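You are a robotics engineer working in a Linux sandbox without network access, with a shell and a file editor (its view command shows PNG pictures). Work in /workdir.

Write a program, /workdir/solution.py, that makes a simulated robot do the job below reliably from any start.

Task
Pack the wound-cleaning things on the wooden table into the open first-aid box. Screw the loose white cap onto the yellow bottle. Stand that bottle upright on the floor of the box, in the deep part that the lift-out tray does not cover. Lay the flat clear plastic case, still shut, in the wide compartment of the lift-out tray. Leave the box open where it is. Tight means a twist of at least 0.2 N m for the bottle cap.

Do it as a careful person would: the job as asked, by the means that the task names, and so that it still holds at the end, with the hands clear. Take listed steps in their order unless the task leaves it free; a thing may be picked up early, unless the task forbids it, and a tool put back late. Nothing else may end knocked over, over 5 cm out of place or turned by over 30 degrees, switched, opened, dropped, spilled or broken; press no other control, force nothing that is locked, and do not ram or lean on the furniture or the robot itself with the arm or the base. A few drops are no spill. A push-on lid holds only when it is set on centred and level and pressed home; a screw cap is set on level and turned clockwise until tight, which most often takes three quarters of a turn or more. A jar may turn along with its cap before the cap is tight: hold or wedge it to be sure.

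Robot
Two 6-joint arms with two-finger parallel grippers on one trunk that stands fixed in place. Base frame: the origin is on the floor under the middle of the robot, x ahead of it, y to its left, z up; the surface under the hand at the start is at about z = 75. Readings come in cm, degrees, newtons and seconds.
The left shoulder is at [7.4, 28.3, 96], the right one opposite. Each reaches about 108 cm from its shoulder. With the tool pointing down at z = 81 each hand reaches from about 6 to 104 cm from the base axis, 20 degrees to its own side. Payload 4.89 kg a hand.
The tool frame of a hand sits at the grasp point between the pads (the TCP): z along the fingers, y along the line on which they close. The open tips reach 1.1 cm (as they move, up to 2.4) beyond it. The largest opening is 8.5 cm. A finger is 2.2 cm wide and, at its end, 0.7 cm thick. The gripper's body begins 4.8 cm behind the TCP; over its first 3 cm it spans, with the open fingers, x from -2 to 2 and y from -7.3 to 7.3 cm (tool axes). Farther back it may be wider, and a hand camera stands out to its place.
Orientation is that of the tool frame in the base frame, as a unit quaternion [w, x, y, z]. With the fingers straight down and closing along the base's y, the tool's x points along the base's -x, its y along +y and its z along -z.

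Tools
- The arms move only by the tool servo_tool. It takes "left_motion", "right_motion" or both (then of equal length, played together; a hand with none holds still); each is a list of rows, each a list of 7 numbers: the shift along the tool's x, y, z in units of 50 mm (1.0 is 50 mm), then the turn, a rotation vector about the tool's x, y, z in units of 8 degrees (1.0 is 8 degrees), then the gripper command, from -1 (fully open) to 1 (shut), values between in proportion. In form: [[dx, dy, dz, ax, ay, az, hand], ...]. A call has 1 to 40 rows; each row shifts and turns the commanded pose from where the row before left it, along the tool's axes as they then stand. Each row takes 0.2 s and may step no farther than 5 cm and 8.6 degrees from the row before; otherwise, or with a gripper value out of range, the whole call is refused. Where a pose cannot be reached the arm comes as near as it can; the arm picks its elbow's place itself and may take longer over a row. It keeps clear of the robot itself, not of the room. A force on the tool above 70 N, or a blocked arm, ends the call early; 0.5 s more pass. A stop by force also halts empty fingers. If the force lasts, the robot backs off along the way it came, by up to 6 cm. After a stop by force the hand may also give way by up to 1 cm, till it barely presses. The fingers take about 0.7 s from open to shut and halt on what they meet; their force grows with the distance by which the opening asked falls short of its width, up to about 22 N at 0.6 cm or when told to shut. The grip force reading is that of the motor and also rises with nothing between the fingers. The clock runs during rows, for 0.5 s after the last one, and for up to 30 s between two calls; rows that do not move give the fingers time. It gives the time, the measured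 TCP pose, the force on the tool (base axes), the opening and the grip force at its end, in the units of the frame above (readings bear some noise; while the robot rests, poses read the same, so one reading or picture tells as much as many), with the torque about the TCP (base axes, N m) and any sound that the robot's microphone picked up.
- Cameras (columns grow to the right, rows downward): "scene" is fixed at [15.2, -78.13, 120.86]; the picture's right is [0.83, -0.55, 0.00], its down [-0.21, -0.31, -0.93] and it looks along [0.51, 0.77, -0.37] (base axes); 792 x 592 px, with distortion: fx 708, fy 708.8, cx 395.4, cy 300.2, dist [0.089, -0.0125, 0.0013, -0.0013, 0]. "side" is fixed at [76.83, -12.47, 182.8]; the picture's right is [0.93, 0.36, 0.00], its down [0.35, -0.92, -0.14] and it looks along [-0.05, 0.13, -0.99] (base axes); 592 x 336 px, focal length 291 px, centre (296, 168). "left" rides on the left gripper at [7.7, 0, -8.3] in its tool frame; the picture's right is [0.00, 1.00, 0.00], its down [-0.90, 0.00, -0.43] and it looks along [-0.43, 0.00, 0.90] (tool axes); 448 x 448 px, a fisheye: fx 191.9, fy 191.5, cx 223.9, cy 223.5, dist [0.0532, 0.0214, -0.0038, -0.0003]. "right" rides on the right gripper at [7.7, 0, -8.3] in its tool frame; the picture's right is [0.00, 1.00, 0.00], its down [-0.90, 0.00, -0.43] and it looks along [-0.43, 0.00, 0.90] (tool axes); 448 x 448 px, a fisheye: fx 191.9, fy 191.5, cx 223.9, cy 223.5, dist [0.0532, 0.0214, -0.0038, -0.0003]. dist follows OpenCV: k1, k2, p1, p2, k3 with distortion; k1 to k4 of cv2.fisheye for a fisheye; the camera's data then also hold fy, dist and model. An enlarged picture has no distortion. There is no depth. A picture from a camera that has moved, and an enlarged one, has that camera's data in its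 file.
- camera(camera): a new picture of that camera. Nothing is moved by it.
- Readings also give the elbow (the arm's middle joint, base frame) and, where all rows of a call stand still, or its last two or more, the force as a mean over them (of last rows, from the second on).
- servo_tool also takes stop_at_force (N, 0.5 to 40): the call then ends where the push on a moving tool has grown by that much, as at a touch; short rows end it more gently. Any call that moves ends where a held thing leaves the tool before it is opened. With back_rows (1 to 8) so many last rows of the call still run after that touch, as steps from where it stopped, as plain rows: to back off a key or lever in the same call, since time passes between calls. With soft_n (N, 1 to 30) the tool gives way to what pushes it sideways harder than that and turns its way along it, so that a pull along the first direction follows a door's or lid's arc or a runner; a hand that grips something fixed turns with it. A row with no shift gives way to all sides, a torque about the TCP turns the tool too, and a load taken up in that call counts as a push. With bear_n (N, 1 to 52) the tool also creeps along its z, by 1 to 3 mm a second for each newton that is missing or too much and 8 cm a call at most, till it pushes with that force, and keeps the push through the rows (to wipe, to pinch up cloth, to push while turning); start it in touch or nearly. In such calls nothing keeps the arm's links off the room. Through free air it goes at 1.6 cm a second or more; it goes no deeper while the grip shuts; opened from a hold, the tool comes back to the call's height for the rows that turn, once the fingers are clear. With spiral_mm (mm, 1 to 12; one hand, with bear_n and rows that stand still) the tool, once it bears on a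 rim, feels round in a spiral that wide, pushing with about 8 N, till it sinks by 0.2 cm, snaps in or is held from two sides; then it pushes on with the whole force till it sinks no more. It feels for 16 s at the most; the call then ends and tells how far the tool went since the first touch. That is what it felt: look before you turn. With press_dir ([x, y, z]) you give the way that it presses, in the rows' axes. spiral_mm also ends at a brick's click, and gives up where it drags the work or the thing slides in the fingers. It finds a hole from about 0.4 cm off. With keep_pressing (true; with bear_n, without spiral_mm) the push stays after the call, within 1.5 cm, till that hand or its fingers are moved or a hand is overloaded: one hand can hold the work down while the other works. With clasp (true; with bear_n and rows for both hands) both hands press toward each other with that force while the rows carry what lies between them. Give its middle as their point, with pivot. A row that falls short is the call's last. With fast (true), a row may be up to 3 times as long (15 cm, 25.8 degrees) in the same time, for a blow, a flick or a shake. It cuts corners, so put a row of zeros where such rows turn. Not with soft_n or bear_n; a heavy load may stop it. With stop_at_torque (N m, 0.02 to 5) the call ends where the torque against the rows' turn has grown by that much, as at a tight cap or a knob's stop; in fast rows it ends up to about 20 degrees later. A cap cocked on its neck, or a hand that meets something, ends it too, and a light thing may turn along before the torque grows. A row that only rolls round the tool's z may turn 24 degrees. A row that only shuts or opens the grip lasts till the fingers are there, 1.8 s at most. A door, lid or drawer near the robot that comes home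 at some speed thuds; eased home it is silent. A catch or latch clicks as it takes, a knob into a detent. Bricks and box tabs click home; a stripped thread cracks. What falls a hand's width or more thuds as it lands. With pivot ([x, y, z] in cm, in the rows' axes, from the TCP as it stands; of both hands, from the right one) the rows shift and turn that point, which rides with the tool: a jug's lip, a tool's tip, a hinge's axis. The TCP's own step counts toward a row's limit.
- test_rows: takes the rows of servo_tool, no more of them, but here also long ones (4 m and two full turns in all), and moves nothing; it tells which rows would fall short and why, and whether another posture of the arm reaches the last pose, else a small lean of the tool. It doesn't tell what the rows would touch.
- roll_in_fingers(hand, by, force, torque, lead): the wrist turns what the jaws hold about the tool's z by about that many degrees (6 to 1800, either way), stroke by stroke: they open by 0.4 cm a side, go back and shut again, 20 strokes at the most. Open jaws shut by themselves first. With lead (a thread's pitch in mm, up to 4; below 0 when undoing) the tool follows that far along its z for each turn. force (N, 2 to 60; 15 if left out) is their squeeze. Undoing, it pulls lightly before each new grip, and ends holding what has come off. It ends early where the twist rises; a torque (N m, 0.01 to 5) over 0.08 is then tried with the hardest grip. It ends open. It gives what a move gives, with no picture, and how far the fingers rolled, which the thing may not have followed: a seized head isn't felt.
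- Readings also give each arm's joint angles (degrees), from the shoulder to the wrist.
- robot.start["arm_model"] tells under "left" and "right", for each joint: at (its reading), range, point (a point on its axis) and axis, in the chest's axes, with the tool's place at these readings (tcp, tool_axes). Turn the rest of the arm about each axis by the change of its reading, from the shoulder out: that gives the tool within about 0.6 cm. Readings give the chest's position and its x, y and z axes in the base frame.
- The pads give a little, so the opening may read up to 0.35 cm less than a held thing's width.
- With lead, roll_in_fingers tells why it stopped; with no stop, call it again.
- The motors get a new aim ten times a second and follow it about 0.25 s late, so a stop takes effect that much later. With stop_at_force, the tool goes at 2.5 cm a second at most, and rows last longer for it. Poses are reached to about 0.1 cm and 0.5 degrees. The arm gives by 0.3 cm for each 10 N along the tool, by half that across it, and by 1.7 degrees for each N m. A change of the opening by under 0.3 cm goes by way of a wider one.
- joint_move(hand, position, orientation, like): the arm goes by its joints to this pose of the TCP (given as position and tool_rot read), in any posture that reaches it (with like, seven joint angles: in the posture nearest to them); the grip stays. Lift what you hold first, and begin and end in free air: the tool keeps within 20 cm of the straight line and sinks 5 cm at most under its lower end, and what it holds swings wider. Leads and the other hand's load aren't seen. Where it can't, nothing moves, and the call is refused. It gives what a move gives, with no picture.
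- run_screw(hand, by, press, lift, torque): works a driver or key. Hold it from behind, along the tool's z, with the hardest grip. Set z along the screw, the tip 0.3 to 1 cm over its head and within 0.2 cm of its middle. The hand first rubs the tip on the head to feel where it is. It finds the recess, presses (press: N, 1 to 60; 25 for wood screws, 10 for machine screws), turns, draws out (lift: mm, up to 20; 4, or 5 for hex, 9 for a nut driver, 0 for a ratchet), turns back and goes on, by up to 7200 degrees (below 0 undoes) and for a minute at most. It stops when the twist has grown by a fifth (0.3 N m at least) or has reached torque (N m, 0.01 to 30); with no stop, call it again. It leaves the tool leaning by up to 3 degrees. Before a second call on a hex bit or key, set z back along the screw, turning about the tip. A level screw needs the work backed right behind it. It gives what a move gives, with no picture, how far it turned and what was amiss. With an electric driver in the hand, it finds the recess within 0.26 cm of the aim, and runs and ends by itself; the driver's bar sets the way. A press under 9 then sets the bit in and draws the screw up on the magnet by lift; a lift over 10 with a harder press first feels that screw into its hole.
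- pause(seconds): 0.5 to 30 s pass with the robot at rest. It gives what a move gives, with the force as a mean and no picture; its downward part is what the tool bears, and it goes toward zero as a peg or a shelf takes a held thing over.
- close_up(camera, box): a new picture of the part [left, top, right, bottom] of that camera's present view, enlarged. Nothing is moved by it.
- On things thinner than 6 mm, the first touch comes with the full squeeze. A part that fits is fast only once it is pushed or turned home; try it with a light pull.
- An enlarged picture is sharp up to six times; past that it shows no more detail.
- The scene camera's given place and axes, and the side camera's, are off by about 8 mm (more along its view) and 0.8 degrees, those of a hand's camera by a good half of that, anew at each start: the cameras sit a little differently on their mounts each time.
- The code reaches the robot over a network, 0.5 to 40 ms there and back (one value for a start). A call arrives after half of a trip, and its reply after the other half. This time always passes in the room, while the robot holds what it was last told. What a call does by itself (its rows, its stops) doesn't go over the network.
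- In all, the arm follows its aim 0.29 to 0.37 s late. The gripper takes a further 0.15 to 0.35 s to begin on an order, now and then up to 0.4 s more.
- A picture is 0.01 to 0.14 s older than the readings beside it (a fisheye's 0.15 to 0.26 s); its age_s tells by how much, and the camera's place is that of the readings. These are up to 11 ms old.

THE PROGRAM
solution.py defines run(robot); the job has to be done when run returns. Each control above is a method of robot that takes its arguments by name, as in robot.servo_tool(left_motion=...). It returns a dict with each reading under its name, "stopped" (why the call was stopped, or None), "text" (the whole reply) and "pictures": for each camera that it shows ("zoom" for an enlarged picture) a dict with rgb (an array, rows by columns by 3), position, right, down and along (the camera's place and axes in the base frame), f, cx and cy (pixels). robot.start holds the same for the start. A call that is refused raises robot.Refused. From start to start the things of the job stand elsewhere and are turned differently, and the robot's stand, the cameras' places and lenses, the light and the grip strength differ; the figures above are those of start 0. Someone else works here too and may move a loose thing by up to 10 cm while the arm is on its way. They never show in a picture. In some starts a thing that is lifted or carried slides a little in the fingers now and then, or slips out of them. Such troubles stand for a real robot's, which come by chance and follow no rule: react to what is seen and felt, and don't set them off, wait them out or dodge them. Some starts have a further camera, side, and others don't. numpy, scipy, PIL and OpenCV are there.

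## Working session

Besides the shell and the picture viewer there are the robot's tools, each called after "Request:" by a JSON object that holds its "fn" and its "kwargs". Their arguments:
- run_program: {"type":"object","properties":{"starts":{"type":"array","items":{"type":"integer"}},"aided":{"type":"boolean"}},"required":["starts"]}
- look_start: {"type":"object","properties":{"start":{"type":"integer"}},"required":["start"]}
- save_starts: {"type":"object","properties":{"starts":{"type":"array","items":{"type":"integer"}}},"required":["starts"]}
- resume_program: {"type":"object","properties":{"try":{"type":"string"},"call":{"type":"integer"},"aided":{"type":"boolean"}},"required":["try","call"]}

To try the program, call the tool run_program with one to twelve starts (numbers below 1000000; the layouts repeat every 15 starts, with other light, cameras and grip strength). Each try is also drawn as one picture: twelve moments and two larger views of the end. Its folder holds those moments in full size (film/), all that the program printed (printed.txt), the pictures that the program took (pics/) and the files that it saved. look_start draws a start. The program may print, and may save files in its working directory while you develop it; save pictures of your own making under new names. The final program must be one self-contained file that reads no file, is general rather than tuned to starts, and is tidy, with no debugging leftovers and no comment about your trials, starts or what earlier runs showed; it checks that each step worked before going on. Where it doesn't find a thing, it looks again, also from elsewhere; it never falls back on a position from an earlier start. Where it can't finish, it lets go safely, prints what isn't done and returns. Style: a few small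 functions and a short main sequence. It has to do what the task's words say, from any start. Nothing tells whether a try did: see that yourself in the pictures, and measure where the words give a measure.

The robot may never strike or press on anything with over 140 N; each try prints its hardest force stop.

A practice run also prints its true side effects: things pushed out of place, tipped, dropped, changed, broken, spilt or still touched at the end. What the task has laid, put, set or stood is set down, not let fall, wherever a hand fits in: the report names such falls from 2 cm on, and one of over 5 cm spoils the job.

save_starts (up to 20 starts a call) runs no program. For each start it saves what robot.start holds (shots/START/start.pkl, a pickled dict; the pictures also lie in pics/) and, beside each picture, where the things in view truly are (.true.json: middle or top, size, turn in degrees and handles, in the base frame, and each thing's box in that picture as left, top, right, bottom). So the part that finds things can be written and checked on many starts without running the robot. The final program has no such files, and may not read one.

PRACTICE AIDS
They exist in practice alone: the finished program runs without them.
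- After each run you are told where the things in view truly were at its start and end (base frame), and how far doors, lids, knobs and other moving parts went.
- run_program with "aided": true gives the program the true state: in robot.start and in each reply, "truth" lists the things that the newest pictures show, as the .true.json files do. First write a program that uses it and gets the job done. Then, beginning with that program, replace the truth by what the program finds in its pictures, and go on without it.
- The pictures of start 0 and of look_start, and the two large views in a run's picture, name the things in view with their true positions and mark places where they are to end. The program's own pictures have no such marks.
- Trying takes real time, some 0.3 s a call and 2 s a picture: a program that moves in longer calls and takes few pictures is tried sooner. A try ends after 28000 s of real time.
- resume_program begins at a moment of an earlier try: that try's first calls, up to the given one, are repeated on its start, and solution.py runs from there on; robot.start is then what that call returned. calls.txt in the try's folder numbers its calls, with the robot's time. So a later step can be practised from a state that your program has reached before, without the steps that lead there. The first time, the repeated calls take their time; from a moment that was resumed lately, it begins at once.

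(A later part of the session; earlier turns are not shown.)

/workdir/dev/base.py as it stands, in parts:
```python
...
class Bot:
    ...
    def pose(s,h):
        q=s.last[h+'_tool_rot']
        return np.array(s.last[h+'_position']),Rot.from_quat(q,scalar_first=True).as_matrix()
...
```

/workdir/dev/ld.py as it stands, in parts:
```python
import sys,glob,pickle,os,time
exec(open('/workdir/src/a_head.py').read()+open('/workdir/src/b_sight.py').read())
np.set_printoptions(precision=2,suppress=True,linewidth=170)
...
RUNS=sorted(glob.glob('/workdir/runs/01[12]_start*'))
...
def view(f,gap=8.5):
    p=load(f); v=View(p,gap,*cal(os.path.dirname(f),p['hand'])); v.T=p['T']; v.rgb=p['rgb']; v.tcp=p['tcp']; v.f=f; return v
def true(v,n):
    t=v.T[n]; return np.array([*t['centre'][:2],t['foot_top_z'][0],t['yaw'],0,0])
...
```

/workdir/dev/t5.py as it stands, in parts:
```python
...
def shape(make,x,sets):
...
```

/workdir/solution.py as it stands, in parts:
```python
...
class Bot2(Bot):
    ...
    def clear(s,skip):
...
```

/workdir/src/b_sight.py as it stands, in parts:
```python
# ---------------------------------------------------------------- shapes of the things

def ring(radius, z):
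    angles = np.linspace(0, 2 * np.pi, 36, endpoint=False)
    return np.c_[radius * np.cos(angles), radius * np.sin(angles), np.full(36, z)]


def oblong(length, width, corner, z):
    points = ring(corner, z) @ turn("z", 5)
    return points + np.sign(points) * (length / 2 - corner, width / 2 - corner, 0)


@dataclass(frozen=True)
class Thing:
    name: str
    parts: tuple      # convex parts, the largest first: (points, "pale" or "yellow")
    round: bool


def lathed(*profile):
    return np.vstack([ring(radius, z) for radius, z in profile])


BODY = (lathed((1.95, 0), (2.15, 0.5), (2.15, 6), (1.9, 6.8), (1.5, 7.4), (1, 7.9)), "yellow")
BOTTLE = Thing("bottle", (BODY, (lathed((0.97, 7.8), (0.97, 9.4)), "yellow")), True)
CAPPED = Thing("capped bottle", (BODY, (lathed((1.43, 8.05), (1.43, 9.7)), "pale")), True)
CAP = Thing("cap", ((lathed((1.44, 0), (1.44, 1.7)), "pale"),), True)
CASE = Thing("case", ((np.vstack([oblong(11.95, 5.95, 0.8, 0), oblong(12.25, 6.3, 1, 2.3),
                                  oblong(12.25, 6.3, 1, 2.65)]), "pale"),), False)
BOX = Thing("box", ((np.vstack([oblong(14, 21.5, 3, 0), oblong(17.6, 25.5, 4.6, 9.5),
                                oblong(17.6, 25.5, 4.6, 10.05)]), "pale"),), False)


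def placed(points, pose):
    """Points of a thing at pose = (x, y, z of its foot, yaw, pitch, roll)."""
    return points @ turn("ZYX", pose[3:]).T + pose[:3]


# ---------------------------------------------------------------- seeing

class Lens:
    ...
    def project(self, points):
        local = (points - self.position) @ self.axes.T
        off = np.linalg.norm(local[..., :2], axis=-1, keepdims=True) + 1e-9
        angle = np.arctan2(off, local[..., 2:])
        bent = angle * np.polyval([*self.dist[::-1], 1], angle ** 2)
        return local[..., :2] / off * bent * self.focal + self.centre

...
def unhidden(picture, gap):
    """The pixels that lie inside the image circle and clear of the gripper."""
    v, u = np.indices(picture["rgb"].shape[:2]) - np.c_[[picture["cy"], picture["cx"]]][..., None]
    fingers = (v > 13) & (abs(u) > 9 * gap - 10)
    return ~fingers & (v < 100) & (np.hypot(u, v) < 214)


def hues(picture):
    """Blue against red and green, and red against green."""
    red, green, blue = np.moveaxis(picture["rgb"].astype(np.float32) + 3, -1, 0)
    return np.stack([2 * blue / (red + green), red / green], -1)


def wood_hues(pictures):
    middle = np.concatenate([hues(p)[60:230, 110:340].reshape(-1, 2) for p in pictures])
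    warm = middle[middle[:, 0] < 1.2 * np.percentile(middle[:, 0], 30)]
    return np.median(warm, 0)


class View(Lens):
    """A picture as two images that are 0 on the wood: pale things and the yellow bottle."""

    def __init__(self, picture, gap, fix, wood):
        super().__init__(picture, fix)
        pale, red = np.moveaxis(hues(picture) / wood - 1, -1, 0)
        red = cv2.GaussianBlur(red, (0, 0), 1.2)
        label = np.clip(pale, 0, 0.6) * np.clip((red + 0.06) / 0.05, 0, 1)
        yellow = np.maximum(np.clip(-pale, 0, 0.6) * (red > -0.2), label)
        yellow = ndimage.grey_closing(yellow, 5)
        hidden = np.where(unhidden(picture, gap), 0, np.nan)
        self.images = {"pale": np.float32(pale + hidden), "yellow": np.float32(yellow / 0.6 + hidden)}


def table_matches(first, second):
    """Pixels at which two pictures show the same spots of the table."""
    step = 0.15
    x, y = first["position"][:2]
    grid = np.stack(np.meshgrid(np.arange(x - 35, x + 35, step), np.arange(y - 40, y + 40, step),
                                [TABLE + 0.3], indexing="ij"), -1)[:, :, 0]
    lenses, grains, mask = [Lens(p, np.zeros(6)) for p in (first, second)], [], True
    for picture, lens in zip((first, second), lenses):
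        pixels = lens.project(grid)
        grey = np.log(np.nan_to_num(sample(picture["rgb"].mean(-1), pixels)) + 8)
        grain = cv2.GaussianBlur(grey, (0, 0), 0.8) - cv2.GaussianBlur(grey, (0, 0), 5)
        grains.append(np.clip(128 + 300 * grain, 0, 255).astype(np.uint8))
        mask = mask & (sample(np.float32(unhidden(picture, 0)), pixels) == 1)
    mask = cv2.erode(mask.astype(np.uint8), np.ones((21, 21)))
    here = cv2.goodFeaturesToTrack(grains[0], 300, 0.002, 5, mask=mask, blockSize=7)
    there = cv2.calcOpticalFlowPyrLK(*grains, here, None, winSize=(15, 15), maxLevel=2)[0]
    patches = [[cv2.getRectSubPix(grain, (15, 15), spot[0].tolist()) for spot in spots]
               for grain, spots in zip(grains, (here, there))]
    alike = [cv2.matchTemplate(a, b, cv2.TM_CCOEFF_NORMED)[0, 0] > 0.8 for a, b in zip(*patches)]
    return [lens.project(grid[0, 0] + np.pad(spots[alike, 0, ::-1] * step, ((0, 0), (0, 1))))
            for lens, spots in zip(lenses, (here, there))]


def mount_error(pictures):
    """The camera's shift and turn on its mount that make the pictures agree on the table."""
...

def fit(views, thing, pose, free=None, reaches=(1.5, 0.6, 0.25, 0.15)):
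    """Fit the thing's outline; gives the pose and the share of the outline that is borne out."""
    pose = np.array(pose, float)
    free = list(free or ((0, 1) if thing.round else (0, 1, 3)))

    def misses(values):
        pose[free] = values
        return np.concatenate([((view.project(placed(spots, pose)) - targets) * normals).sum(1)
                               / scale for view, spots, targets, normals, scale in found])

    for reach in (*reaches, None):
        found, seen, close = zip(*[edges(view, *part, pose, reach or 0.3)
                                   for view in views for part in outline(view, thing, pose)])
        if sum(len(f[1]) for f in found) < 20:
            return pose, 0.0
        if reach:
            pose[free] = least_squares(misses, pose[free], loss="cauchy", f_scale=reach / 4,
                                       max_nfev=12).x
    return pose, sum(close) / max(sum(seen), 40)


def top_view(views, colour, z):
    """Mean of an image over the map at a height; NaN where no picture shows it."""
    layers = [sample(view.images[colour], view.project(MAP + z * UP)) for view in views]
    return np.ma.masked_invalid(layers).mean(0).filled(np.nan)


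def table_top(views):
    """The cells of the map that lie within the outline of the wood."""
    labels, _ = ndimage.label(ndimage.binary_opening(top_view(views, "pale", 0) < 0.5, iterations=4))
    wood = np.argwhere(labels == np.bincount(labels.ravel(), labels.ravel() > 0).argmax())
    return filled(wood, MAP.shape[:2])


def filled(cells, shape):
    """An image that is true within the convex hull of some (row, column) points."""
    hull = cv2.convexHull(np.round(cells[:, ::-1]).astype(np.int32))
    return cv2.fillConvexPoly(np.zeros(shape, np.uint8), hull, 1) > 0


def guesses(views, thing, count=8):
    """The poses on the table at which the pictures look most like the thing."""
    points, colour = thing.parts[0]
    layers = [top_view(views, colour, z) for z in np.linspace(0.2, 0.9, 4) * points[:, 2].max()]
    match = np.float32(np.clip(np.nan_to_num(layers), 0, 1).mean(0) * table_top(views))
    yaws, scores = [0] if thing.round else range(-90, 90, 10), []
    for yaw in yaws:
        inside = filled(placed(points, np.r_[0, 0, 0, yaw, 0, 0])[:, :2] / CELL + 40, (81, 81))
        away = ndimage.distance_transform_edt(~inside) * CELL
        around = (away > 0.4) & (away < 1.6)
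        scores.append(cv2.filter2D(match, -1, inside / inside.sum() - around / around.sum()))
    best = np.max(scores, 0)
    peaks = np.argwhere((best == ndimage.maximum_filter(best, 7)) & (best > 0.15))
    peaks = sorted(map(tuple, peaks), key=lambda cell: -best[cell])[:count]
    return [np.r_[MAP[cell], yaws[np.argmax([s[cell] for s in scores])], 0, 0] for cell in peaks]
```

View /tmp/a.png

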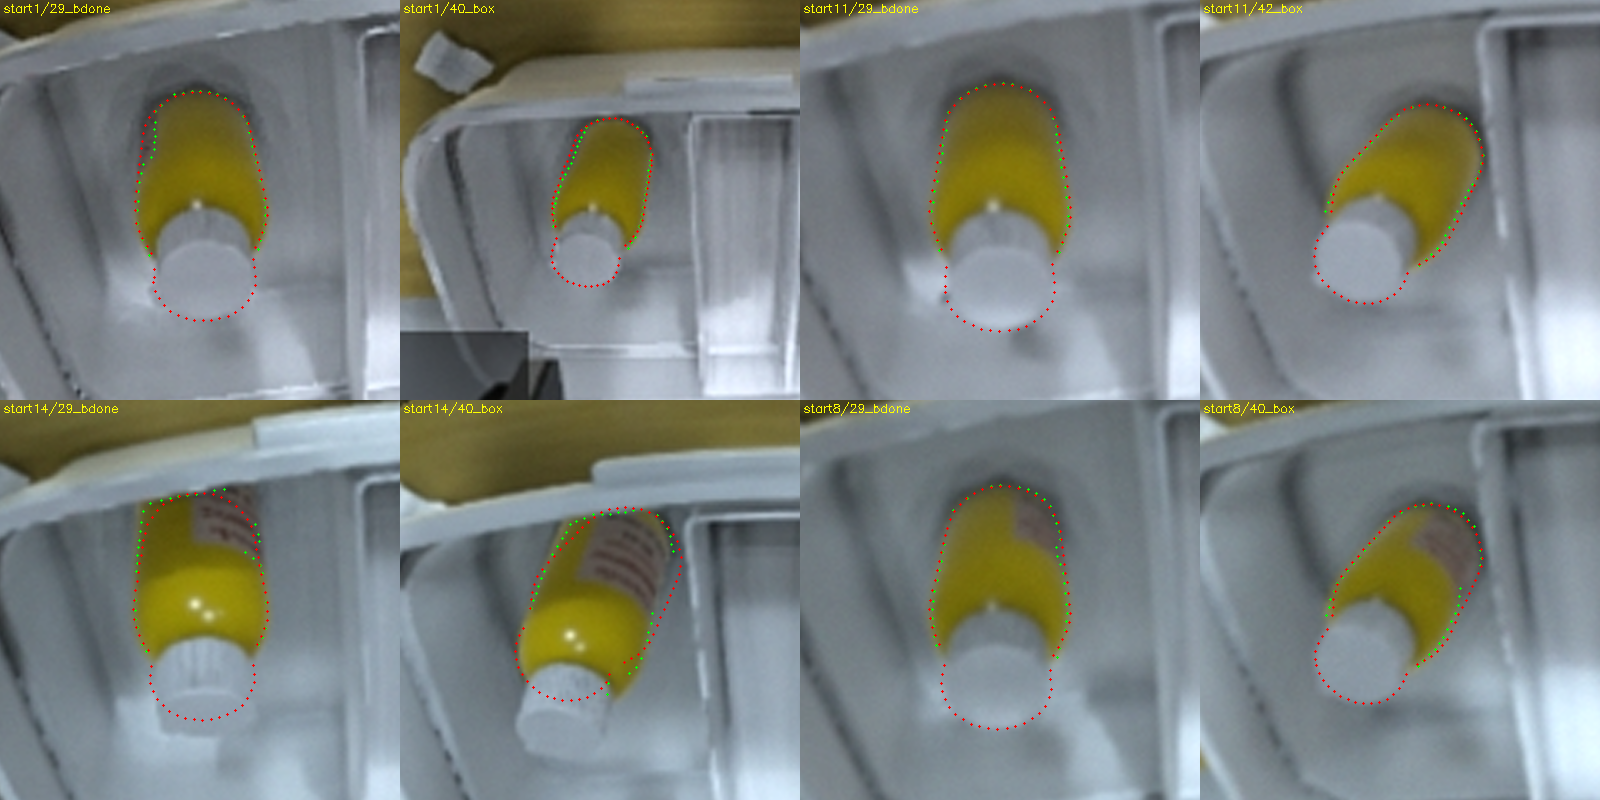

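```bash
cd /workdir && cat > src/a_head.py <<'E'
"""Cap the yellow bottle, stand it in the first-aid box and lay the clear case in the tray.

Things are found by fitting their outlines to the pictures of the two hand cameras. A step that
goes wrong is begun again from a fresh look at the table.
Lengths are in cm and angles in degrees, in the base frame unless said otherwise.
"""
import itertools
from contextlib import suppress
from dataclasses import dataclass

import cv2
import numpy as np
from scipy import ndimage, sparse
from scipy.optimize import least_squares
from scipy.sparse.csgraph import dijkstra
from scipy.spatial import ConvexHull
from scipy.spatial.transform import Rotation

TABLE = 75.0
UP = np.array([0.0, 0.0, 1.0])
CELL = 0.5
MAP = np.stack(np.meshgrid(np.arange(20, 112, CELL), np.arange(-70, 65, CELL), [TABLE],
                           indexing="ij"), -1)[:, :, 0]


class Trouble(Exception):
    """The step in hand has gone wrong."""


def check(condition, otherwise):
    if not condition:
        raise Trouble(otherwise)


def turn(axes, angles):
    return Rotation.from_euler(axes, angles, degrees=True).as_matrix()


def placed(points, pose):
    """Points of a thing whose pose is (x, y, z of its foot, yaw, pitch, roll)."""
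    return points @ turn("ZYX", pose[3:]).T + pose[:3]


def pose_at(offset, pose):
    """The pose of something that is set square to a thing, at an offset in the thing's axes."""
    return np.r_[placed(offset, pose), pose[3:]]


def apart(first, second):
    return np.linalg.norm(first[:2] - second[:2])


E
python3 - <<'E'
s=open('/workdir/src/b_sight.py').read()
a=s.index('# ---------------------------------------------------------------- shapes'); b=s.index('# ---------------------------------------------------------------- seeing')
shapes='''# ---------------------------------------------------------------- shapes of the things

@dataclass(frozen=True)
class Thing:
    name: str
    parts: tuple      # convex parts, the largest first: (points, the image that shows them)
    round: bool
    doubt: float      # a fit counts if more than this share of the outline is borne out


def lathed(*profile):
    """Points on rings given as (radius, z)."""
    angles = np.radians(np.arange(5, 360, 10))
    return np.array([(r * np.cos(a), r * np.sin(a), z) for r, z in profile for a in angles])


def oblong(*profile):
    """Points on rounded rectangles given as (length, width, corner radius, z)."""
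    return np.array([point + np.sign(point) * (length / 2 - r, width / 2 - r, 0)
                     for length, width, r, z in profile for point in lathed((r, z))])


BODY = lathed((1.95, 0), (2.15, 0.5), (2.15, 6), (1.9, 6.8), (1.5, 7.4), (1, 7.9))
NECK = lathed((0.97, 7.8), (0.97, 9.4))
SCREWED_HOME = 8.0    # height of the cap's lower edge on the bottle
TOP = lathed((1.43, SCREWED_HOME), (1.43, 9.7))
SHELL = oblong((11.95, 5.95, 0.8, 0), (12.25, 6.3, 1, 2.3), (12.25, 6.3, 1, 2.65))
LID = oblong((12, 6.1, 1, 2), (12, 6.1, 1, 2.4))
TUB = oblong((14, 21.5, 3, 0), (17.6, 25.5, 4.6, 9.5), (17.6, 25.5, 4.6, 10.05))

BOTTLE = Thing("bottle", ((BODY, "yellow"), (NECK, "yellow")), True, 0.42)
CAPPED = Thing("capped bottle", ((BODY, "yellow"), (TOP, "pale")), True, 0.42)
CAP = Thing("cap", ((lathed((1.44, 0), (1.44, 1.7)), "pale"),), True, 0.75)
CASE = Thing("case", ((SHELL, "pale"),), False, 0.55)
BOX = Thing("box", ((TUB, "pale"),), False, 0.15)
PACKED_BOTTLE = Thing("bottle in the box", ((BODY, "warmer"), (TOP, "pale")), True, 0.35)
PACKED_CASE = Thing("case in the tray", ((LID, "bluer"),), False, 0.45)


'''
s=shapes+s[b:]
a=s.index('class View'); b=s.index('def table_matches')
s=s[:a]+'''class View(Lens):
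    """A picture as images that are about 1 on a thing and 0 on what lies behind it.

    "pale" and "yellow" show things on the wood, "bluer" and "warmer" things in the white box.
    """

    def __init__(self, picture, gap, fix, wood):
        super().__init__(picture, fix)
        pale, red = np.moveaxis(hues(picture) / wood - 1, -1, 0)
        red = cv2.GaussianBlur(red, (0, 0), 1.2)
        label = np.clip(pale, 0, 0.6) * np.clip((red + 0.06) / 0.05, 0, 1)
        yellow = np.maximum(np.clip(-pale, 0, 0.6) * (red > -0.2), label)
        hidden = np.where(unhidden(picture, gap), 0, np.nan)
        tint = pale - np.median(pale[pale + hidden > 0.8] if (pale + hidden > 0.8).any() else 1)
        images = {"pale": pale, "yellow": ndimage.grey_closing(yellow, 5) / 0.6,
                  "bluer": np.clip(6 * cv2.GaussianBlur(tint, (0, 0), 1), 0, 1.2),
                  "warmer": np.clip(-2 * tint, 0, 1)}
        self.images = {name: np.float32(image + hidden) for name, image in images.items()}


'''+s[b:]
s=s.replace('''def fit(views, thing, pose, free=None, reaches=(1.5, 0.6, 0.25, 0.15)):''','''def fit(views, thing, pose, free=None, within=1.5):''')
s=s.replace('for reach in (*reaches, None):','for reach in (*np.geomspace(within, 0.15, 5), None):')
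s=s.replace('def guesses(views, thing, count=8):','def guesses(views, thing):')
s=s.replace("& (best > 0.15))","& (best > 0.55 * best.max()))").replace('[:count]','[:8]')
open('/workdir/src/b_sight.py','w').write(s)
E
cat > dev/t6.py <<'E'
exec(open('/workdir/dev/ld.py').read())
for thing,name,h in ((BOX,'first-aid box','*'),(BOTTLE,'antiseptic bottle','*'),(CAP,'bottle cap','*'),(CASE,'clear plastic case','*')):
    o=[]
    for d in RUNS:
        V=[view(f) for f in sorted(glob.glob(f'{d}/*_{h}_over.pkl'))]; t=time.time()
        T=true(view(glob.glob(f'{d}/*_box.pkl')[0]) if thing is BOX else V[-1],name); T[3]+=90*(thing is BOX)
        out=[];bad=[0]; G=guesses(V,thing)
        for i,g in enumerate(G):
            p,s=fit(V,thing,g,within=max(1.5,thing.parts[0][0][:,:2].max()/3)); e=np.linalg.norm((p-T)[:2])
            if e<1.5: out.append(f'#{i}/{len(G)} {e:.2f} {s:.2f}')
            else: bad.append(round(s,2))
        o.append(f'{" ".join(out)} ({max(bad)})')
    print(thing.name,' | '.join(o))
for d in RUNS:
    o=[]
    for f,gap in ((glob.glob(f'{d}/*_bdone.pkl')[-1],5),(sorted(glob.glob(f'{d}/*_box.pkl'))[-1],7.3),(sorted(glob.glob(f'{d}/*_box.pkl'))[0],7.3)):
        v=view(f,gap); T=true(view(sorted(glob.glob(f'{d}/*_box.pkl'))[-1]),'antiseptic bottle'); T[3]=0; T[2]=75.3
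        p,s=fit([v],PACKED_BOTTLE,T+[.3,.3,0,0,0,0],within=1)
        o.append(f'{(p-T)[:2]} {s:.2f} |')
    print(d[-7:],*o,v.T['antiseptic bottle']['tilt'])
E
python3 dev/t6.py
```

```text
box #0/7 0.22 0.61 (0.35) | #0/3 0.23 0.61 (0.11) | #0/2 0.34 0.62 (0.14) | #0/4 0.34 0.64 (0.15) | #0/3 0.32 0.65 (0.46) | #0/4 0.31 0.62 (0.17) | #0/3 0.30 0.63 (0.11) | #0/7 0.37 0.61 #1/7 0.37 0.61 (0.1) | #0/1 0.42 0.62 (0) | #0/6 0.41 0.65 (0.14) | #0/2 0.49 0.65 (0.06) | #0/4 0.45 0.63 (0.06) | #0/4 0.34 0.64 (0)
bottle #0/1 0.02 0.78 (0) | #0/1 0.16 0.87 (0) | #0/1 0.13 0.88 (0) | #0/1 0.07 0.77 (0) | #0/1 0.20 0.78 (0) | #0/1 0.02 0.81 (0) | #0/1 0.15 0.70 (0) | #0/1 0.12 0.94 (0) | #0/1 0.01 0.95 (0) | #0/1 0.13 0.69 (0) | #0/1 0.19 0.80 (0) | #0/1 0.08 0.76 (0) | #0/1 0.09 0.95 (0)
cap #0/8 0.15 0.90 (0.63) | #0/8 0.16 0.94 (0.6) | #0/8 0.09 0.94 (0.61) | #0/8 0.20 0.96 (0.64) | #0/8 0.26 0.94 (0.61) | #0/8 0.15 0.91 (0.6) | #0/8 0.14 0.92 (0.61) | #0/8 0.08 1.00 (0.61) | #0/8 0.14 0.85 (0.63) | #0/8 0.08 1.00 (0.6) | #0/8 0.15 0.86 (0.6) | #0/8 0.11 0.96 (0.6) | #0/8 0.24 0.92 (0.68)
case #0/8 0.27 0.97 (0.33) | #0/8 0.21 0.84 (0.67) | #0/8 0.11 0.93 (0.32) | #0/8 0.14 0.93 (0.35) | #0/8 0.25 0.99 (0.46) | #2/8 0.20 0.84 (0.33) | #0/8 0.21 1.00 (0.71) | #0/8 0.10 0.96 (0.36) | #0/4 0.26 0.87 (0.41) | #0/8 0.11 0.96 (0.3) | #0/4 0.17 0.90 (0.46) | #0/8 0.08 0.94 (0.38) | #0/8 0.08 0.80 (0.42)
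_start1 [-0.1   0.07] 0.57 | [-0.21  0.11] 0.54 | [0.3 0.3] 0.00 | 0
_start2 [-0.07  0.07] 0.55 | [0.09 0.12] 0.37 | [0.3 0.3] 0.00 | 0
_start3 [-0.15 -0.05] 0.57 | [-0.31 -0.1 ] 0.54 | [0.3 0.3] 0.00 | 0
start10 [-0.24  0.07] 0.57 | [-0.18  0.24] 0.52 | [0.3 0.3] 0.00 | 0
start11 [-0.2   0.17] 0.57 | [-0.17  0.34] 0.59 | [0.3 0.3] 0.00 | 0
start12 [-0.15  0.07] 0.55 | [-0.14  0.16] 0.55 | [0.3 0.3] 0.00 | 0
start13 [-0.07  0.1 ] 0.56 | [-0.03  0.21] 0.54 | [0.3 0.3] 0.00 | 0
start14 [0.3  0.11] 0.29 | [-0.88  0.34] 0.23 | [0.3 0.3] 0.00 | 0
_start4 [-0.23  0.01] 0.57 | [-0.28  0.15] 0.58 | [0.3 0.3] 0.00 | 0
_start5 [-0.22 -0.05] 0.51 | [-0.19  0.14] 0.60 | [0.3 0.3] 0.00 | 0
_start7 [-0.22 -0.02] 0.57 | [-0.16  0.1 ] 0.54 | [0.3 0.3] 0.00 | 0
_start8 [-0.15 -0.07] 0.55 | [-0.22  0.04] 0.54 | [0.3 0.3] 0.00 | 0
_start9 [-0.1  -0.02] 0.48 | [-0.13  0.08] 0.51 | [0.3 0.3] 0.00 | 0
```

```bash
cd /workdir && python3 - <<'E'
s=open('/workdir/src/b_sight.py').read()
s=s.replace('''    return [np.r_[MAP[cell], yaws[np.argmax([s[cell] for s in scores])], 0, 0] for cell in peaks]
''','''    return [(np.r_[MAP[cell], yaws[np.argmax([s[cell] for s in scores])], 0, 0], best[cell])
            for cell in peaks]


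def locate(views, thing):
    """The thing's pose on the table, or None if the pictures don't show it."""
    within = max(1.5, thing.parts[0][0][:, :2].max() / 3)
    fits = [(*fit(views, thing, pose, within=within), likeness)
            for pose, likeness in guesses(views, thing)]
    sound = [(support * likeness, pose) for pose, support, likeness in fits if support > thing.doubt]
    return max(sound, key=lambda pair: pair[0])[1] if sound else None


def confirm(view, thing, pose, within=1.5, free=None):
    """The thing's exact pose, which must be near the expected one."""
    seen, support = fit([view], thing, pose, free, within)
    check(support > thing.doubt and apart(seen, pose) < within,
          f"the {thing.name} is not seen where it should be")
    return seen


''').replace('"""The poses on the table at which the pictures look most like the thing."""','"""The poses on the table at which the pictures look most like the thing, and how much."""')
s=s.replace('(TOP, "pale")), True, 0.35)','(TOP, "pale")), True, 0.38)')
open('/workdir/src/b_sight.py','w').write(s)
E
cat > src/c_move.py <<'E'
# ---------------------------------------------------------------- moving

OPEN = 8.5
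CAMERA = np.array([7.7, 0.0, -8.3])    # in the tool's axes
ABOVE_ALL = TABLE + 18                 # a height at which the tool clears all that stands there
STILL = np.zeros(6)


def pointing(yaw, lean=0):
    """Tool axes: fingers down, leaning away from the camera, turned about the vertical."""
    return turn("ZY", [yaw, 180 - lean])


class Hand:
    def __init__(self, robot, side, readings, home, lookout):
        self.robot, self.side, self.readings = robot, side, readings
        self.home, self.lookout = np.array(home), np.array(lookout)
        self.opening = OPEN
        self.source = None         # the pose in which the hand picked up what it carries
        self.calibration = None

    def reading(self, name):
        return np.array(self.readings[f"{self.side}_{name}"])

    @property
    def position(self):
        return self.reading("position")

    @property
    def axes(self):
        return Rotation.from_quat(np.roll(self.reading("tool_rot"), -1)).as_matrix()

    @property
    def gap(self):
        return self.reading("finger_gap")

    def call(self, control, **arguments):
        try:
            self.readings.update(getattr(self.robot, control)(**arguments))
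        except self.robot.Refused as refusal:
            raise Trouble(f"refused: {refusal}") from refusal

    def servo(self, steps, **limits):
        """Run steps of shift and turn along the tool's axes; tells if a limit ended them."""
        rows = [[*np.divide(step, (5, 5, 5, 8, 8, 8)).tolist(), 1 - 2 * float(self.opening) / OPEN]
                for step in steps]
        for first in range(0, len(rows), 40):
            self.call("servo_tool", **{f"{self.side}_motion": rows[first:first + 40]}, **limits)
            stop = self.readings["stopped"]
            if stop and "left the tool" in stop:
                self.source = None
                raise Trouble("the thing has slipped from the fingers")
            if stop:
                check(limits, stop)
                return True
        return False

    def follow(self, points, axes=None, step=3.0, **limits):
        """Lead the tool through the points while it turns evenly to the axes."""
        line = np.array([self.position, *points])
        along = np.r_[0, np.linalg.norm(np.diff(line, axis=0), axis=1).cumsum()]
        spin = np.zeros(3)
        if axes is not None:
            spin = Rotation.from_matrix(self.axes.T @ axes).as_rotvec(degrees=True)
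        count = int(max(along[-1] / step, np.linalg.norm(spin) / 7)) + 1
        shares = np.linspace(0, 1, count + 1)
        shifts = np.diff([np.interp(shares * along[-1], along, values) for values in line.T]).T
        frames = self.axes @ Rotation.from_rotvec(np.outer(shares, spin), degrees=True).as_matrix()
        steps = [np.r_[shift @ frame, spin / count] for shift, frame in zip(shifts, frames)]
        return self.servo([*steps, STILL, STILL], **limits)

    def move(self, position, axes=None):
        self.follow([position], axes)
        check(np.linalg.norm(self.position - position) < 1.5, "a pose is out of reach")

    def feel(self, position, axes=None, step=0.5):
        """Move slowly, and tell whether the hand touched something on the way."""
        return self.follow([position], axes, step, stop_at_force=3)

    def travel(self, position, axes, height=ABOVE_ALL):
        """Go up, across and down to a pose."""
        for x, y, z in (self.position, position):
            over = np.array([x, y, max(z, height)])
            if np.linalg.norm(over - self.position) > 0.5:
                self.move(over, axes if z == position[2] else None)
        self.move(position, axes)

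    def grip(self, opening):
        self.opening = min(opening, OPEN)
        self.servo([STILL])

    def lift(self, height):
        self.source = self.position, self.axes
        self.move(self.position + height * UP)

    def lower(self, z):
        """Lower the held thing till it rests; tells whether the tool is then at about height z."""
        for height, step in ((z + 1.5, 0.5), (z - 1.2, 0.25)):
            if height < self.position[2] and self.feel((*self.position[:2], height), step=step):
                return abs(self.position[2] - z) < 1
        return False

    def let_go(self):
        self.source = None
        self.grip(self.gap + 1.5)
        self.move(self.position + 8 * UP)

    def withdraw(self):
        """Put back what the hand carries, let go, and leave the table."""
        if self.source:
            position, axes = self.source
            with suppress(Trouble):
                self.travel(position + 4 * UP, axes, position[2] + 12)
                self.lower(position[2])
        if self.position[2] < ABOVE_ALL - 1:
            self.let_go()
        self.travel(self.home, pointing(0))
        self.grip(OPEN)

    def picture(self):
        self.call("pause", seconds=0.7)
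        self.call("camera", camera=self.side)
        return self.readings["pictures"][self.side]

    def look(self):
        return View(self.picture(), self.gap, *self.calibration)

    def look_around(self, shift):
        """Views of this hand's half of the table; the first ones also calibrate its camera."""
        pictures = []
        for yaw, lean in ((-70, -10), (0, -10), (70, -10), (0, -35), (0, 20)):
            axes = pointing(yaw, lean)
            self.move(self.lookout + shift - axes @ CAMERA, axes)
            pictures.append(self.picture())
        self.move(self.home, pointing(0))
        self.calibration = self.calibration or (mount_error(pictures), wood_hues(pictures))
        return [View(picture, OPEN, *self.calibration) for picture in pictures]


E
cat > src/d_job.py <<'E'
# ---------------------------------------------------------------- taking and carrying

@dataclass(frozen=True)
class Grip:
    height: float     # of the spot aimed at, over the thing's foot
    depth: float      # how far beyond the TCP that spot lies
    lean: float
    opening: float
    width: float
    clear: float      # how far back along the tool the fingers are clear of the thing

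    def aim(self, pose, yaw, back=0):
        axes = pointing(yaw, self.lean)
        return pose[:3] + self.height * UP - (self.depth + back) * axes[:, 2], axes


BODY_GRIP = Grip(6.8, 0, 0, OPEN, 4.2, 5)
SIDE_GRIP = Grip(4.4, 0.8, -77, OPEN, 4.2, 4.5)
CAP_GRIP = Grip(2.9, 0, 0, 5.5, 2.9, 2)
TOP_GRIP = Grip(8.75, 1.6, 22, 5.5, 2.9, 2.6)
CASE_GRIP = Grip(2.5, 0, 0, OPEN, 6.55, 2.5)
LID_GRIP = Grip(1.75, 1.74, 12, OPEN, 6.55, 2)    # shallow: the fingers don't fit in the tray


def take(hand, thing, pose, grip, yaw=0):
    """Come up to a thing in stages, looking at each, and grip it; gives its pose."""
    def aim(back):
        return grip.aim(pose, yaw if thing.round else pose[3], back)

    pose[3] = (pose[3] + 90) % 180 - 90
    hand.grip(grip.opening)
    hand.travel(*aim(grip.clear + 6))
    for back in (grip.clear, 0):
        pose = confirm(hand.look(), thing, pose)
        check(not hand.feel(*aim(back)), f"something is in the way to the {thing.name}")
    pose = confirm(hand.look(), thing, pose, within=0.5)
    hand.grip(0)
    check(abs(hand.gap - grip.width) < 0.45, f"the {thing.name} is not gripped")
    return pose


def find(views, thing):
    pose = locate(views, thing)
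    check(pose is not None, f"the {thing.name} is not found")
    return pose


def crowding(views, thing, pose):
    """A cost for each cell of the map that grows near the table's edge and near other things."""
    bulk = placed(1.2 * np.vstack([points for points, _ in thing.parts]), pose)
    for view in views:
        for image in view.images.values():
            image[filled(view.project(bulk)[:, ::-1], image.shape)] *= 0
    taken = np.fmax(top_view(views, "pale", 1), top_view(views, "yellow", 1)) > 0.65
    room = ndimage.distance_transform_edt(table_top(views) & ~taken) * CELL
    return 1 + 3 * np.maximum(8 - room, 0) ** 2


def route(cost, start, wanted):
    """The cheapest way over the map from start to a roomy spot near the wanted one."""
    index = np.arange(cost.size).reshape(cost.shape)
    here = np.tile(index[1:-1, 1:-1].ravel(), 4)
    there = here + np.repeat(np.array([1, -1, 0, 1]) + np.array([0, 1, 1, 1]) * cost.shape[1],
                             len(here) // 4)
    spots = MAP.reshape(-1, 3)
    weights = np.linalg.norm(spots[here] - spots[there], axis=1) * (cost.flat[here] + cost.flat[there])
    goal = np.argmin(cost.ravel() + np.linalg.norm(spots - wanted[:3], axis=1))
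    graph = sparse.csr_matrix((weights, (here, there)), shape=(cost.size, cost.size))
    onward = dijkstra(graph, False, goal, True)[1]
    way = [np.argmin(np.linalg.norm(spots - start[:3], axis=1))]
    while way[-1] != goal:
        way.append(onward[way[-1]])
        check(way[-1] >= 0, "there is no way over the table")
    return np.vstack([ndimage.gaussian_filter1d(spots[way], 3, axis=0, mode="nearest")[4:-4],
                      spots[goal]])


def bring(hand, views, thing, grip, wanted, lift):
    """Carry a thing low over the table, round the clutter, to about the wanted pose."""
    pose = find(views, thing)
    cost = crowding(views, thing, pose)
    pose = take(hand, thing, pose, grip)
    way = route(cost, pose, wanted)
    hand.lift(lift)
    hand.follow(way + (grip.height + lift) * UP, pointing(wanted[3]))
    check(hand.lower(TABLE + grip.height), f"the {thing.name} does not come to rest on the table")
    hand.let_go()
    return np.r_[way[-1], wanted[3:]]


# ---------------------------------------------------------------- the job

WORK_SPOT = np.array([42, 2, TABLE, 0, 0, 0])    # both hands reach it, the right one from the side
SIDE_YAW = -68
TIGHT = 0.25                                     # N m
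BOTTLE_PLACE = np.array([-1.15, -5.7, 0.3])      # in the box's axes
CASE_PLACE = np.array([0.1, 7.32, 6.75])
TRAY_DEPTH = 3.1


def set_cap_on(left, cap, bottle):
    """Take the cap clear of its tab and set it on the neck; gives the yaw of that grip."""
    for yaw in (60, 120):
        cap = take(left, CAP, cap, CAP_GRIP, yaw)
        if left.gap < 2.88:
            break
        left.let_go()
    else:
        raise Trouble("the cap is not gripped by its round sides")
    seat = bottle[:3] + (SCREWED_HOME + 0.3 + CAP_GRIP.height) * UP
    left.lift(3.3)
    left.move(np.r_[seat[:2] + 10 * (cap - bottle)[:2] / apart(cap, bottle), left.position[2]])
    left.travel(seat + 2.2 * UP, pointing(yaw), seat[2] + 2.8)
    left.feel(seat - 1.2 * UP, step=0.2)
    if left.position[2] > seat[2] + 0.4:
        left.servo([STILL, STILL], bear_n=8, spiral_mm=4)
    check(abs(left.position[2] - seat[2]) < 0.5, "the cap does not go onto the neck")
    left.source = None
    return yaw


def tighten(left, bottle, yaw):
    """Turn the cap clockwise, half a turn at a time, until it resists."""
    over = bottle[:3] + (SCREWED_HOME + CAP_GRIP.height) * UP
    for _ in range(6):
        left.grip(4.5)
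        left.move(left.position, pointing(yaw - 90))
        left.move(over, pointing(yaw))
        left.grip(0)
        check(abs(left.gap - CAP_GRIP.width) < 0.45, "the cap is not gripped")
        if left.servo([(0, 0, 0, 0, 0, 6)] * 30, bear_n=5, stop_at_torque=TIGHT):
            twists = []
            for _ in range(3):
                left.servo([(0, 0, 0, 0, 0, 2)] * 2 + [STILL] * 4)
                twists.append(left.reading("torque")[2])
            if np.median(twists) > TIGHT:
                return
    raise Trouble("the cap does not get tight")


def cap_bottle(left, right, views):
    cap = locate(views, CAP)
    thing = CAPPED if cap is None else BOTTLE
    bottle = bring(left, views, thing, BODY_GRIP, WORK_SPOT, 1.2)
    left.withdraw()
    take(right, thing, bottle, SIDE_GRIP, SIDE_YAW)
    bottle = confirm(right.look(), thing, bottle)
    if cap is None:
        left.travel(*CAP_GRIP.aim(pose_at(SCREWED_HOME * UP, bottle), 60))
    tighten(left, bottle, 60 if cap is None else set_cap_on(left, cap, bottle))
    left.let_go()
    view = right.look()
    home = pose_at(SCREWED_HOME * UP, confirm(view, CAPPED, bottle))
    cap, support = fit([view], CAP, home, free=[2], within=0.6)
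    check(support > 0.5 and cap[2] < home[2] + 0.15, "the cap is not screwed home")


def look_into(left, box):
    axes = pointing(0, 30)
    left.travel(placed(np.array([-10.7, 2.4, 27]), box) - axes @ CAMERA, axes)
    return confirm(left.look(), BOX, box)


def pack_bottle(left, right, views):
    box = find(views, BOX)
    bottle = bring(left, views, CAPPED, BODY_GRIP, pose_at(np.array([-16, -4, 0]), box), 1.2)
    goal = pose_at(BOTTLE_PLACE, look_into(left, box))
    take(left, CAPPED, bottle, TOP_GRIP, -10)
    left.lift(12)
    position, axes = TOP_GRIP.aim(goal, -10)
    left.move(position + 11.7 * UP, axes)
    check(left.lower(position[2]), "the bottle does not come to rest on the floor of the box")
    left.let_go()
    confirm(left.look(), PACKED_BOTTLE, goal)


def lower_into_tray(left, goal):
    """Lower the case into its compartment until the fingertips are just over the tray."""
    for aside in (0, -0.25, 0.25):
        position, axes = LID_GRIP.aim(pose_at(np.array([0, aside, TRAY_DEPTH - 1.35]), goal), goal[3])
        left.move(position + 3.3 * UP, axes)
        left.move(position + 3.3 * UP, axes)
        if not left.feel(position, axes, step=0.3):
            return
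        left.move(left.position + 2 * UP)
    raise Trouble("the case does not go into the tray")


def pack_case(left, right, views):
    box = find(views, BOX)
    case = bring(right, views, CASE, CASE_GRIP, pose_at(np.array([-19, 3, 0]), box), 3.2)
    right.withdraw()
    goal = pose_at(CASE_PLACE, look_into(left, box))
    case = take(left, CASE, case, LID_GRIP)
    left.lift(11.8)
    held = confirm(left.look(), CASE, case + np.r_[11.8 * UP, 0, 0, 0], 0.6, free=[0, 1, 2, 4])
    check(abs(held[4]) < 4, "the case has tilted in the fingers")
    lower_into_tray(left, goal)
    left.let_go()
    confirm(left.look(), PACKED_CASE, goal, 1.2, free=[0, 1])


STEPS = (("screwing the cap onto the bottle", cap_bottle),
         ("standing the bottle in the box", pack_bottle),
         ("laying the case in the tray", pack_case))
LOOKOUT_SHIFTS = ((0, 0, 0), (-6, 6, 0), (4, -8, 2), (-8, -4, 4), (0, 10, 4), (0, 0, 0))


def attempt(step, left, right):
    """Do a step, each time from new views of the table, and leave the hands clear."""
    for shift in LOOKOUT_SHIFTS:
        try:
            step(left, right, left.look_around(shift) + right.look_around(shift))
            return
        except Trouble as trouble:
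            print(f"Beginning the step again: {trouble}.")
        finally:
            left.withdraw()
            right.withdraw()
    raise Trouble("too many tries")


def run(robot):
    readings = dict(robot.start)
    left = Hand(robot, "left", readings, home=(52, 42, 104), lookout=(62, 10, 104))
    right = Hand(robot, "right", readings, home=(55, -40, 104), lookout=(63, -22, 104))
    undone = [name for name, _ in STEPS]
    try:
        right.withdraw()
        for name, step in STEPS:
            attempt(step, left, right)
            undone.remove(name)
        print("The job is done.")
    except Trouble as trouble:
        print(f"Stopped ({trouble}). Not done: {'; '.join(undone)}.")
E
cat > dev/wrap.py <<'E'


# ======== dev logging wrapper
import pickle, time as _time
np.set_printoptions(precision=2,suppress=True,linewidth=200)
LOG=open('log.txt','w'); TR={}; CNT=[0]
def log(*a): print(*a,file=LOG,flush=True)
NM={'bottle':'antiseptic bottle','capped bottle':'antiseptic bottle','bottle in the box':'antiseptic bottle','cap':'bottle cap','case':'clear plastic case','case in the tray':'clear plastic case','box':'first-aid box'}
def _tr(n):
    t=TR.get(n); return '' if not t else f"{n.split()[-1]}{t['centre'][:2]} z{t['foot_top_z'][0]} y{t['yaw']:.0f} t{t['tilt']}"
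def _upd(rep):
    for t in rep.get('truth',[]):
        if t['name']=='bottle cap' and 'centre' in t and t['centre'][2]>84.5 and t['centre'][1]<-5 and t['centre'][0]>80: continue
        TR[t['name']]=t
_call=Hand.call
def call(self,control,**a):
    _call(self,control,**a); r=self.readings; _upd(r)
    if control=='servo_tool':
        R=self.axes; lim={k:v for k,v in a.items() if 'motion' not in k}
        log(f"{r['time']:6.1f} {self.side[0]} n{len(a[self.side+'_motion'])}",self.position,f"yaw{np.degrees(np.arctan2(-R[0,1],R[1,1])):.0f} gap{self.gap}",'F',self.reading('wrist_force'),'T',self.reading('torque'),f"j6 {self.reading('joint angles')[6]:.0f}",lim or '',(r['stopped'] or '')[:75],*( [_tr(n) for n in ('antiseptic bottle','bottle cap','clear plastic case')] if self.opening==0 and TR else []))
        extra=[l[:200] for l in r['text'].split('\n') if l.strip() and not l.startswith(('left','right','chest','time','stopped'))]
        if extra: log('       TEXT',extra)
    if control=='camera':
        CNT[0]+=1; pickle.dump(dict(r['pictures'][self.side],T=dict(TR),tcp=(self.position,self.axes),hand=self.side,gap=float(self.gap),cal=self.calibration),open(f'{CNT[0]:03d}_{self.side}.pkl','wb'))
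Hand.call=call
_fit=fit
def fit(views,thing,pose,free=None,within=1.5):
    p,s=_fit(views,thing,pose,free,within)
    if len(views)==1 or s>thing.doubt: log(f'   FIT#{CNT[0]} {thing.name} x{len(views)}',p,f'sup {s:.2f} d{apart(p,pose):.2f}',_tr(NM[thing.name]))
    return p,s
_route=route
def route(cost,start,wanted):
    w=_route(cost,start,wanted); c=[cost[int(round((p[0]-MAP[0,0,0])/CELL)),int(round((p[1]-MAP[0,0,1])/CELL))] for p in w]
    log('   ROUTE',start[:2],'->',w[-1,:2],'wanted',wanted[:2],'least room %.1f'%(8-np.sqrt((max(c)-1)/3)))
    im=cv2.cvtColor(np.uint8((8-np.sqrt((cost-1)/3))*30),cv2.COLOR_GRAY2BGR)
    for p in w: im[int(round((p[0]-MAP[0,0,0])/CELL)),int(round((p[1]-MAP[0,0,1])/CELL))]=(0,0,255)
    cv2.imwrite(f'route{CNT[0]:03d}.png',im[::-1,::-1]); return w
route=route
_init=Trouble.__init__
def _ti(self,*a): log('TROUBLE',*a); _init(self,*a)
Trouble.__init__=_ti
E
cat > dev/build.sh <<'E'
cd /workdir; cat src/a_head.py src/b_sight.py src/c_move.py src/d_job.py > solution.py
[ "$1" = dev ] && cat dev/wrap.py >> solution.py
python3 -c "import ast;ast.parse(open('solution.py').read())"; wc -l solution.py
E
sh dev/build.sh dev; python3 -m pyflakes solution.py 2>/dev/null | head
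```

```text
723 solution.py
```

```bash
cd /workdir && python3 - <<'E'
s=open('src/c_move.py').read()
a=s.index('        for x, y, z in (self.position, position):'); b=s.index('    def grip(')
s=s[:a]+'''        if self.position[2] < height - 0.5:
            self.move(np.r_[self.position[:2], height])
        self.move(np.r_[position[:2], max(position[2], height)], axes)
        self.move(position, axes)

'''+s[b:]
open('src/c_move.py','w').write(s)
s=open('src/d_job.py').read()
s=s.replace("        left.move(left.position, pointing(yaw - 90))\n","").replace("[(0, 0, 0, 0, 0, 6)] * 30","[(0, 0, 0, 0, 0, 6)] * 29").replace("half a turn at a time","almost half a turn at a time")
open('src/d_job.py','w').write(s)
E
sh dev/build.sh dev
```

```text
721 solution.py
```

Request:
{"fn": "run_program", "kwargs": {"starts": [15], "aided": true}}

```text
start 15: the program ran to its end; ended at 480 s after 281 calls; force stops 0; side effects: none; picture: runs/013_start15/film.png
truly, at the start (base frame, cm): antiseptic bottle middle [54.8, 4.3, 79.7], turned -70.0 degrees; first-aid box well top [90.6, 8.3, 75.3], turned -89.0 degrees; clear plastic case middle [64.7, -42.4, 76.1], turned -71.0 degrees; wide tray well top [90.3, 21.4, 81.8], turned -89.0 degrees; bottle cap middle [62.0, 22.9, 75.9], turned -90.0 degrees; long gauze roll middle [76.9, 34.0, 76.3]; short gauze roll middle [80.2, 29.2, 76.4]; lift-out tray middle [90.4, 19.4, 83.1], turned -89.0 degrees; iodine swab sachet middle [67.0, -23.1, 75.8]; alcohol swab sachet middle [64.6, -27.3, 75.2]; plaster tape roll middle [85.4, 30.8, 76.2], turned 132.0 degrees; plaster tape roll middle [84.7, 35.0, 76.2], turned 132.0 degrees; alcohol swab sachet middle [67.5, -22.5, 75.2]; long wrapped bandage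 middle [61.6, -1.6, 76.2]; paper scrap middle [67.8, -13.3, 75.4]; clear case lid middle [64.7, -42.4, 77.8], turned to -0.0 degrees (shut 0.0, open 95.0)
truly, at the end (base frame, cm): antiseptic bottle middle [89.2, 8.1, 80.0], turned -69.0 degrees; first-aid box well top [90.6, 8.3, 75.3], turned -89.0 degrees; clear plastic case middle [90.4, 21.3, 82.9], turned 0.0 degrees; wide tray well top [90.3, 21.3, 81.7], turned -89.0 degrees; alcohol swab sachet middle [64.6, -27.3, 75.2]; iodine swab sachet middle [67.0, -23.1, 75.8]; alcohol swab sachet middle [67.5, -22.5, 75.2]; long gauze roll middle [76.9, 34.0, 76.3]; paper scrap middle [67.8, -13.3, 75.4]; short gauze roll middle [80.2, 29.2, 76.4]; short wrapped bandage middle [77.1, -15.5, 76.3]; plaster tape roll middle [84.7, 35.0, 76.2], turned 132.0 degrees; plaster tape roll middle [85.4, 30.8, 76.2], turned 132.0 degrees
truly, parts that move: clear case lid turns from 0 (shut) to 95 (open) degrees: -0 at the start, -0 to -0 on the way, -0 at the end; red latch turns from 0 (shut) to 70 (open) degrees: 70.1 at the start, 70.1 to 70.1 on the way, 70.1 at the end; first-aid box lid turns from 0 (shut) to 90 (open) degrees: 96.8 at the start, 96.8 to 96.8 on the way, 96.8 at the end; red carry handle turns from 0 (shut) to 90 (open) degrees: 0.4 at the start, 0.4 to 0.5 on the way, 0.5 at the end
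The job is done.
```

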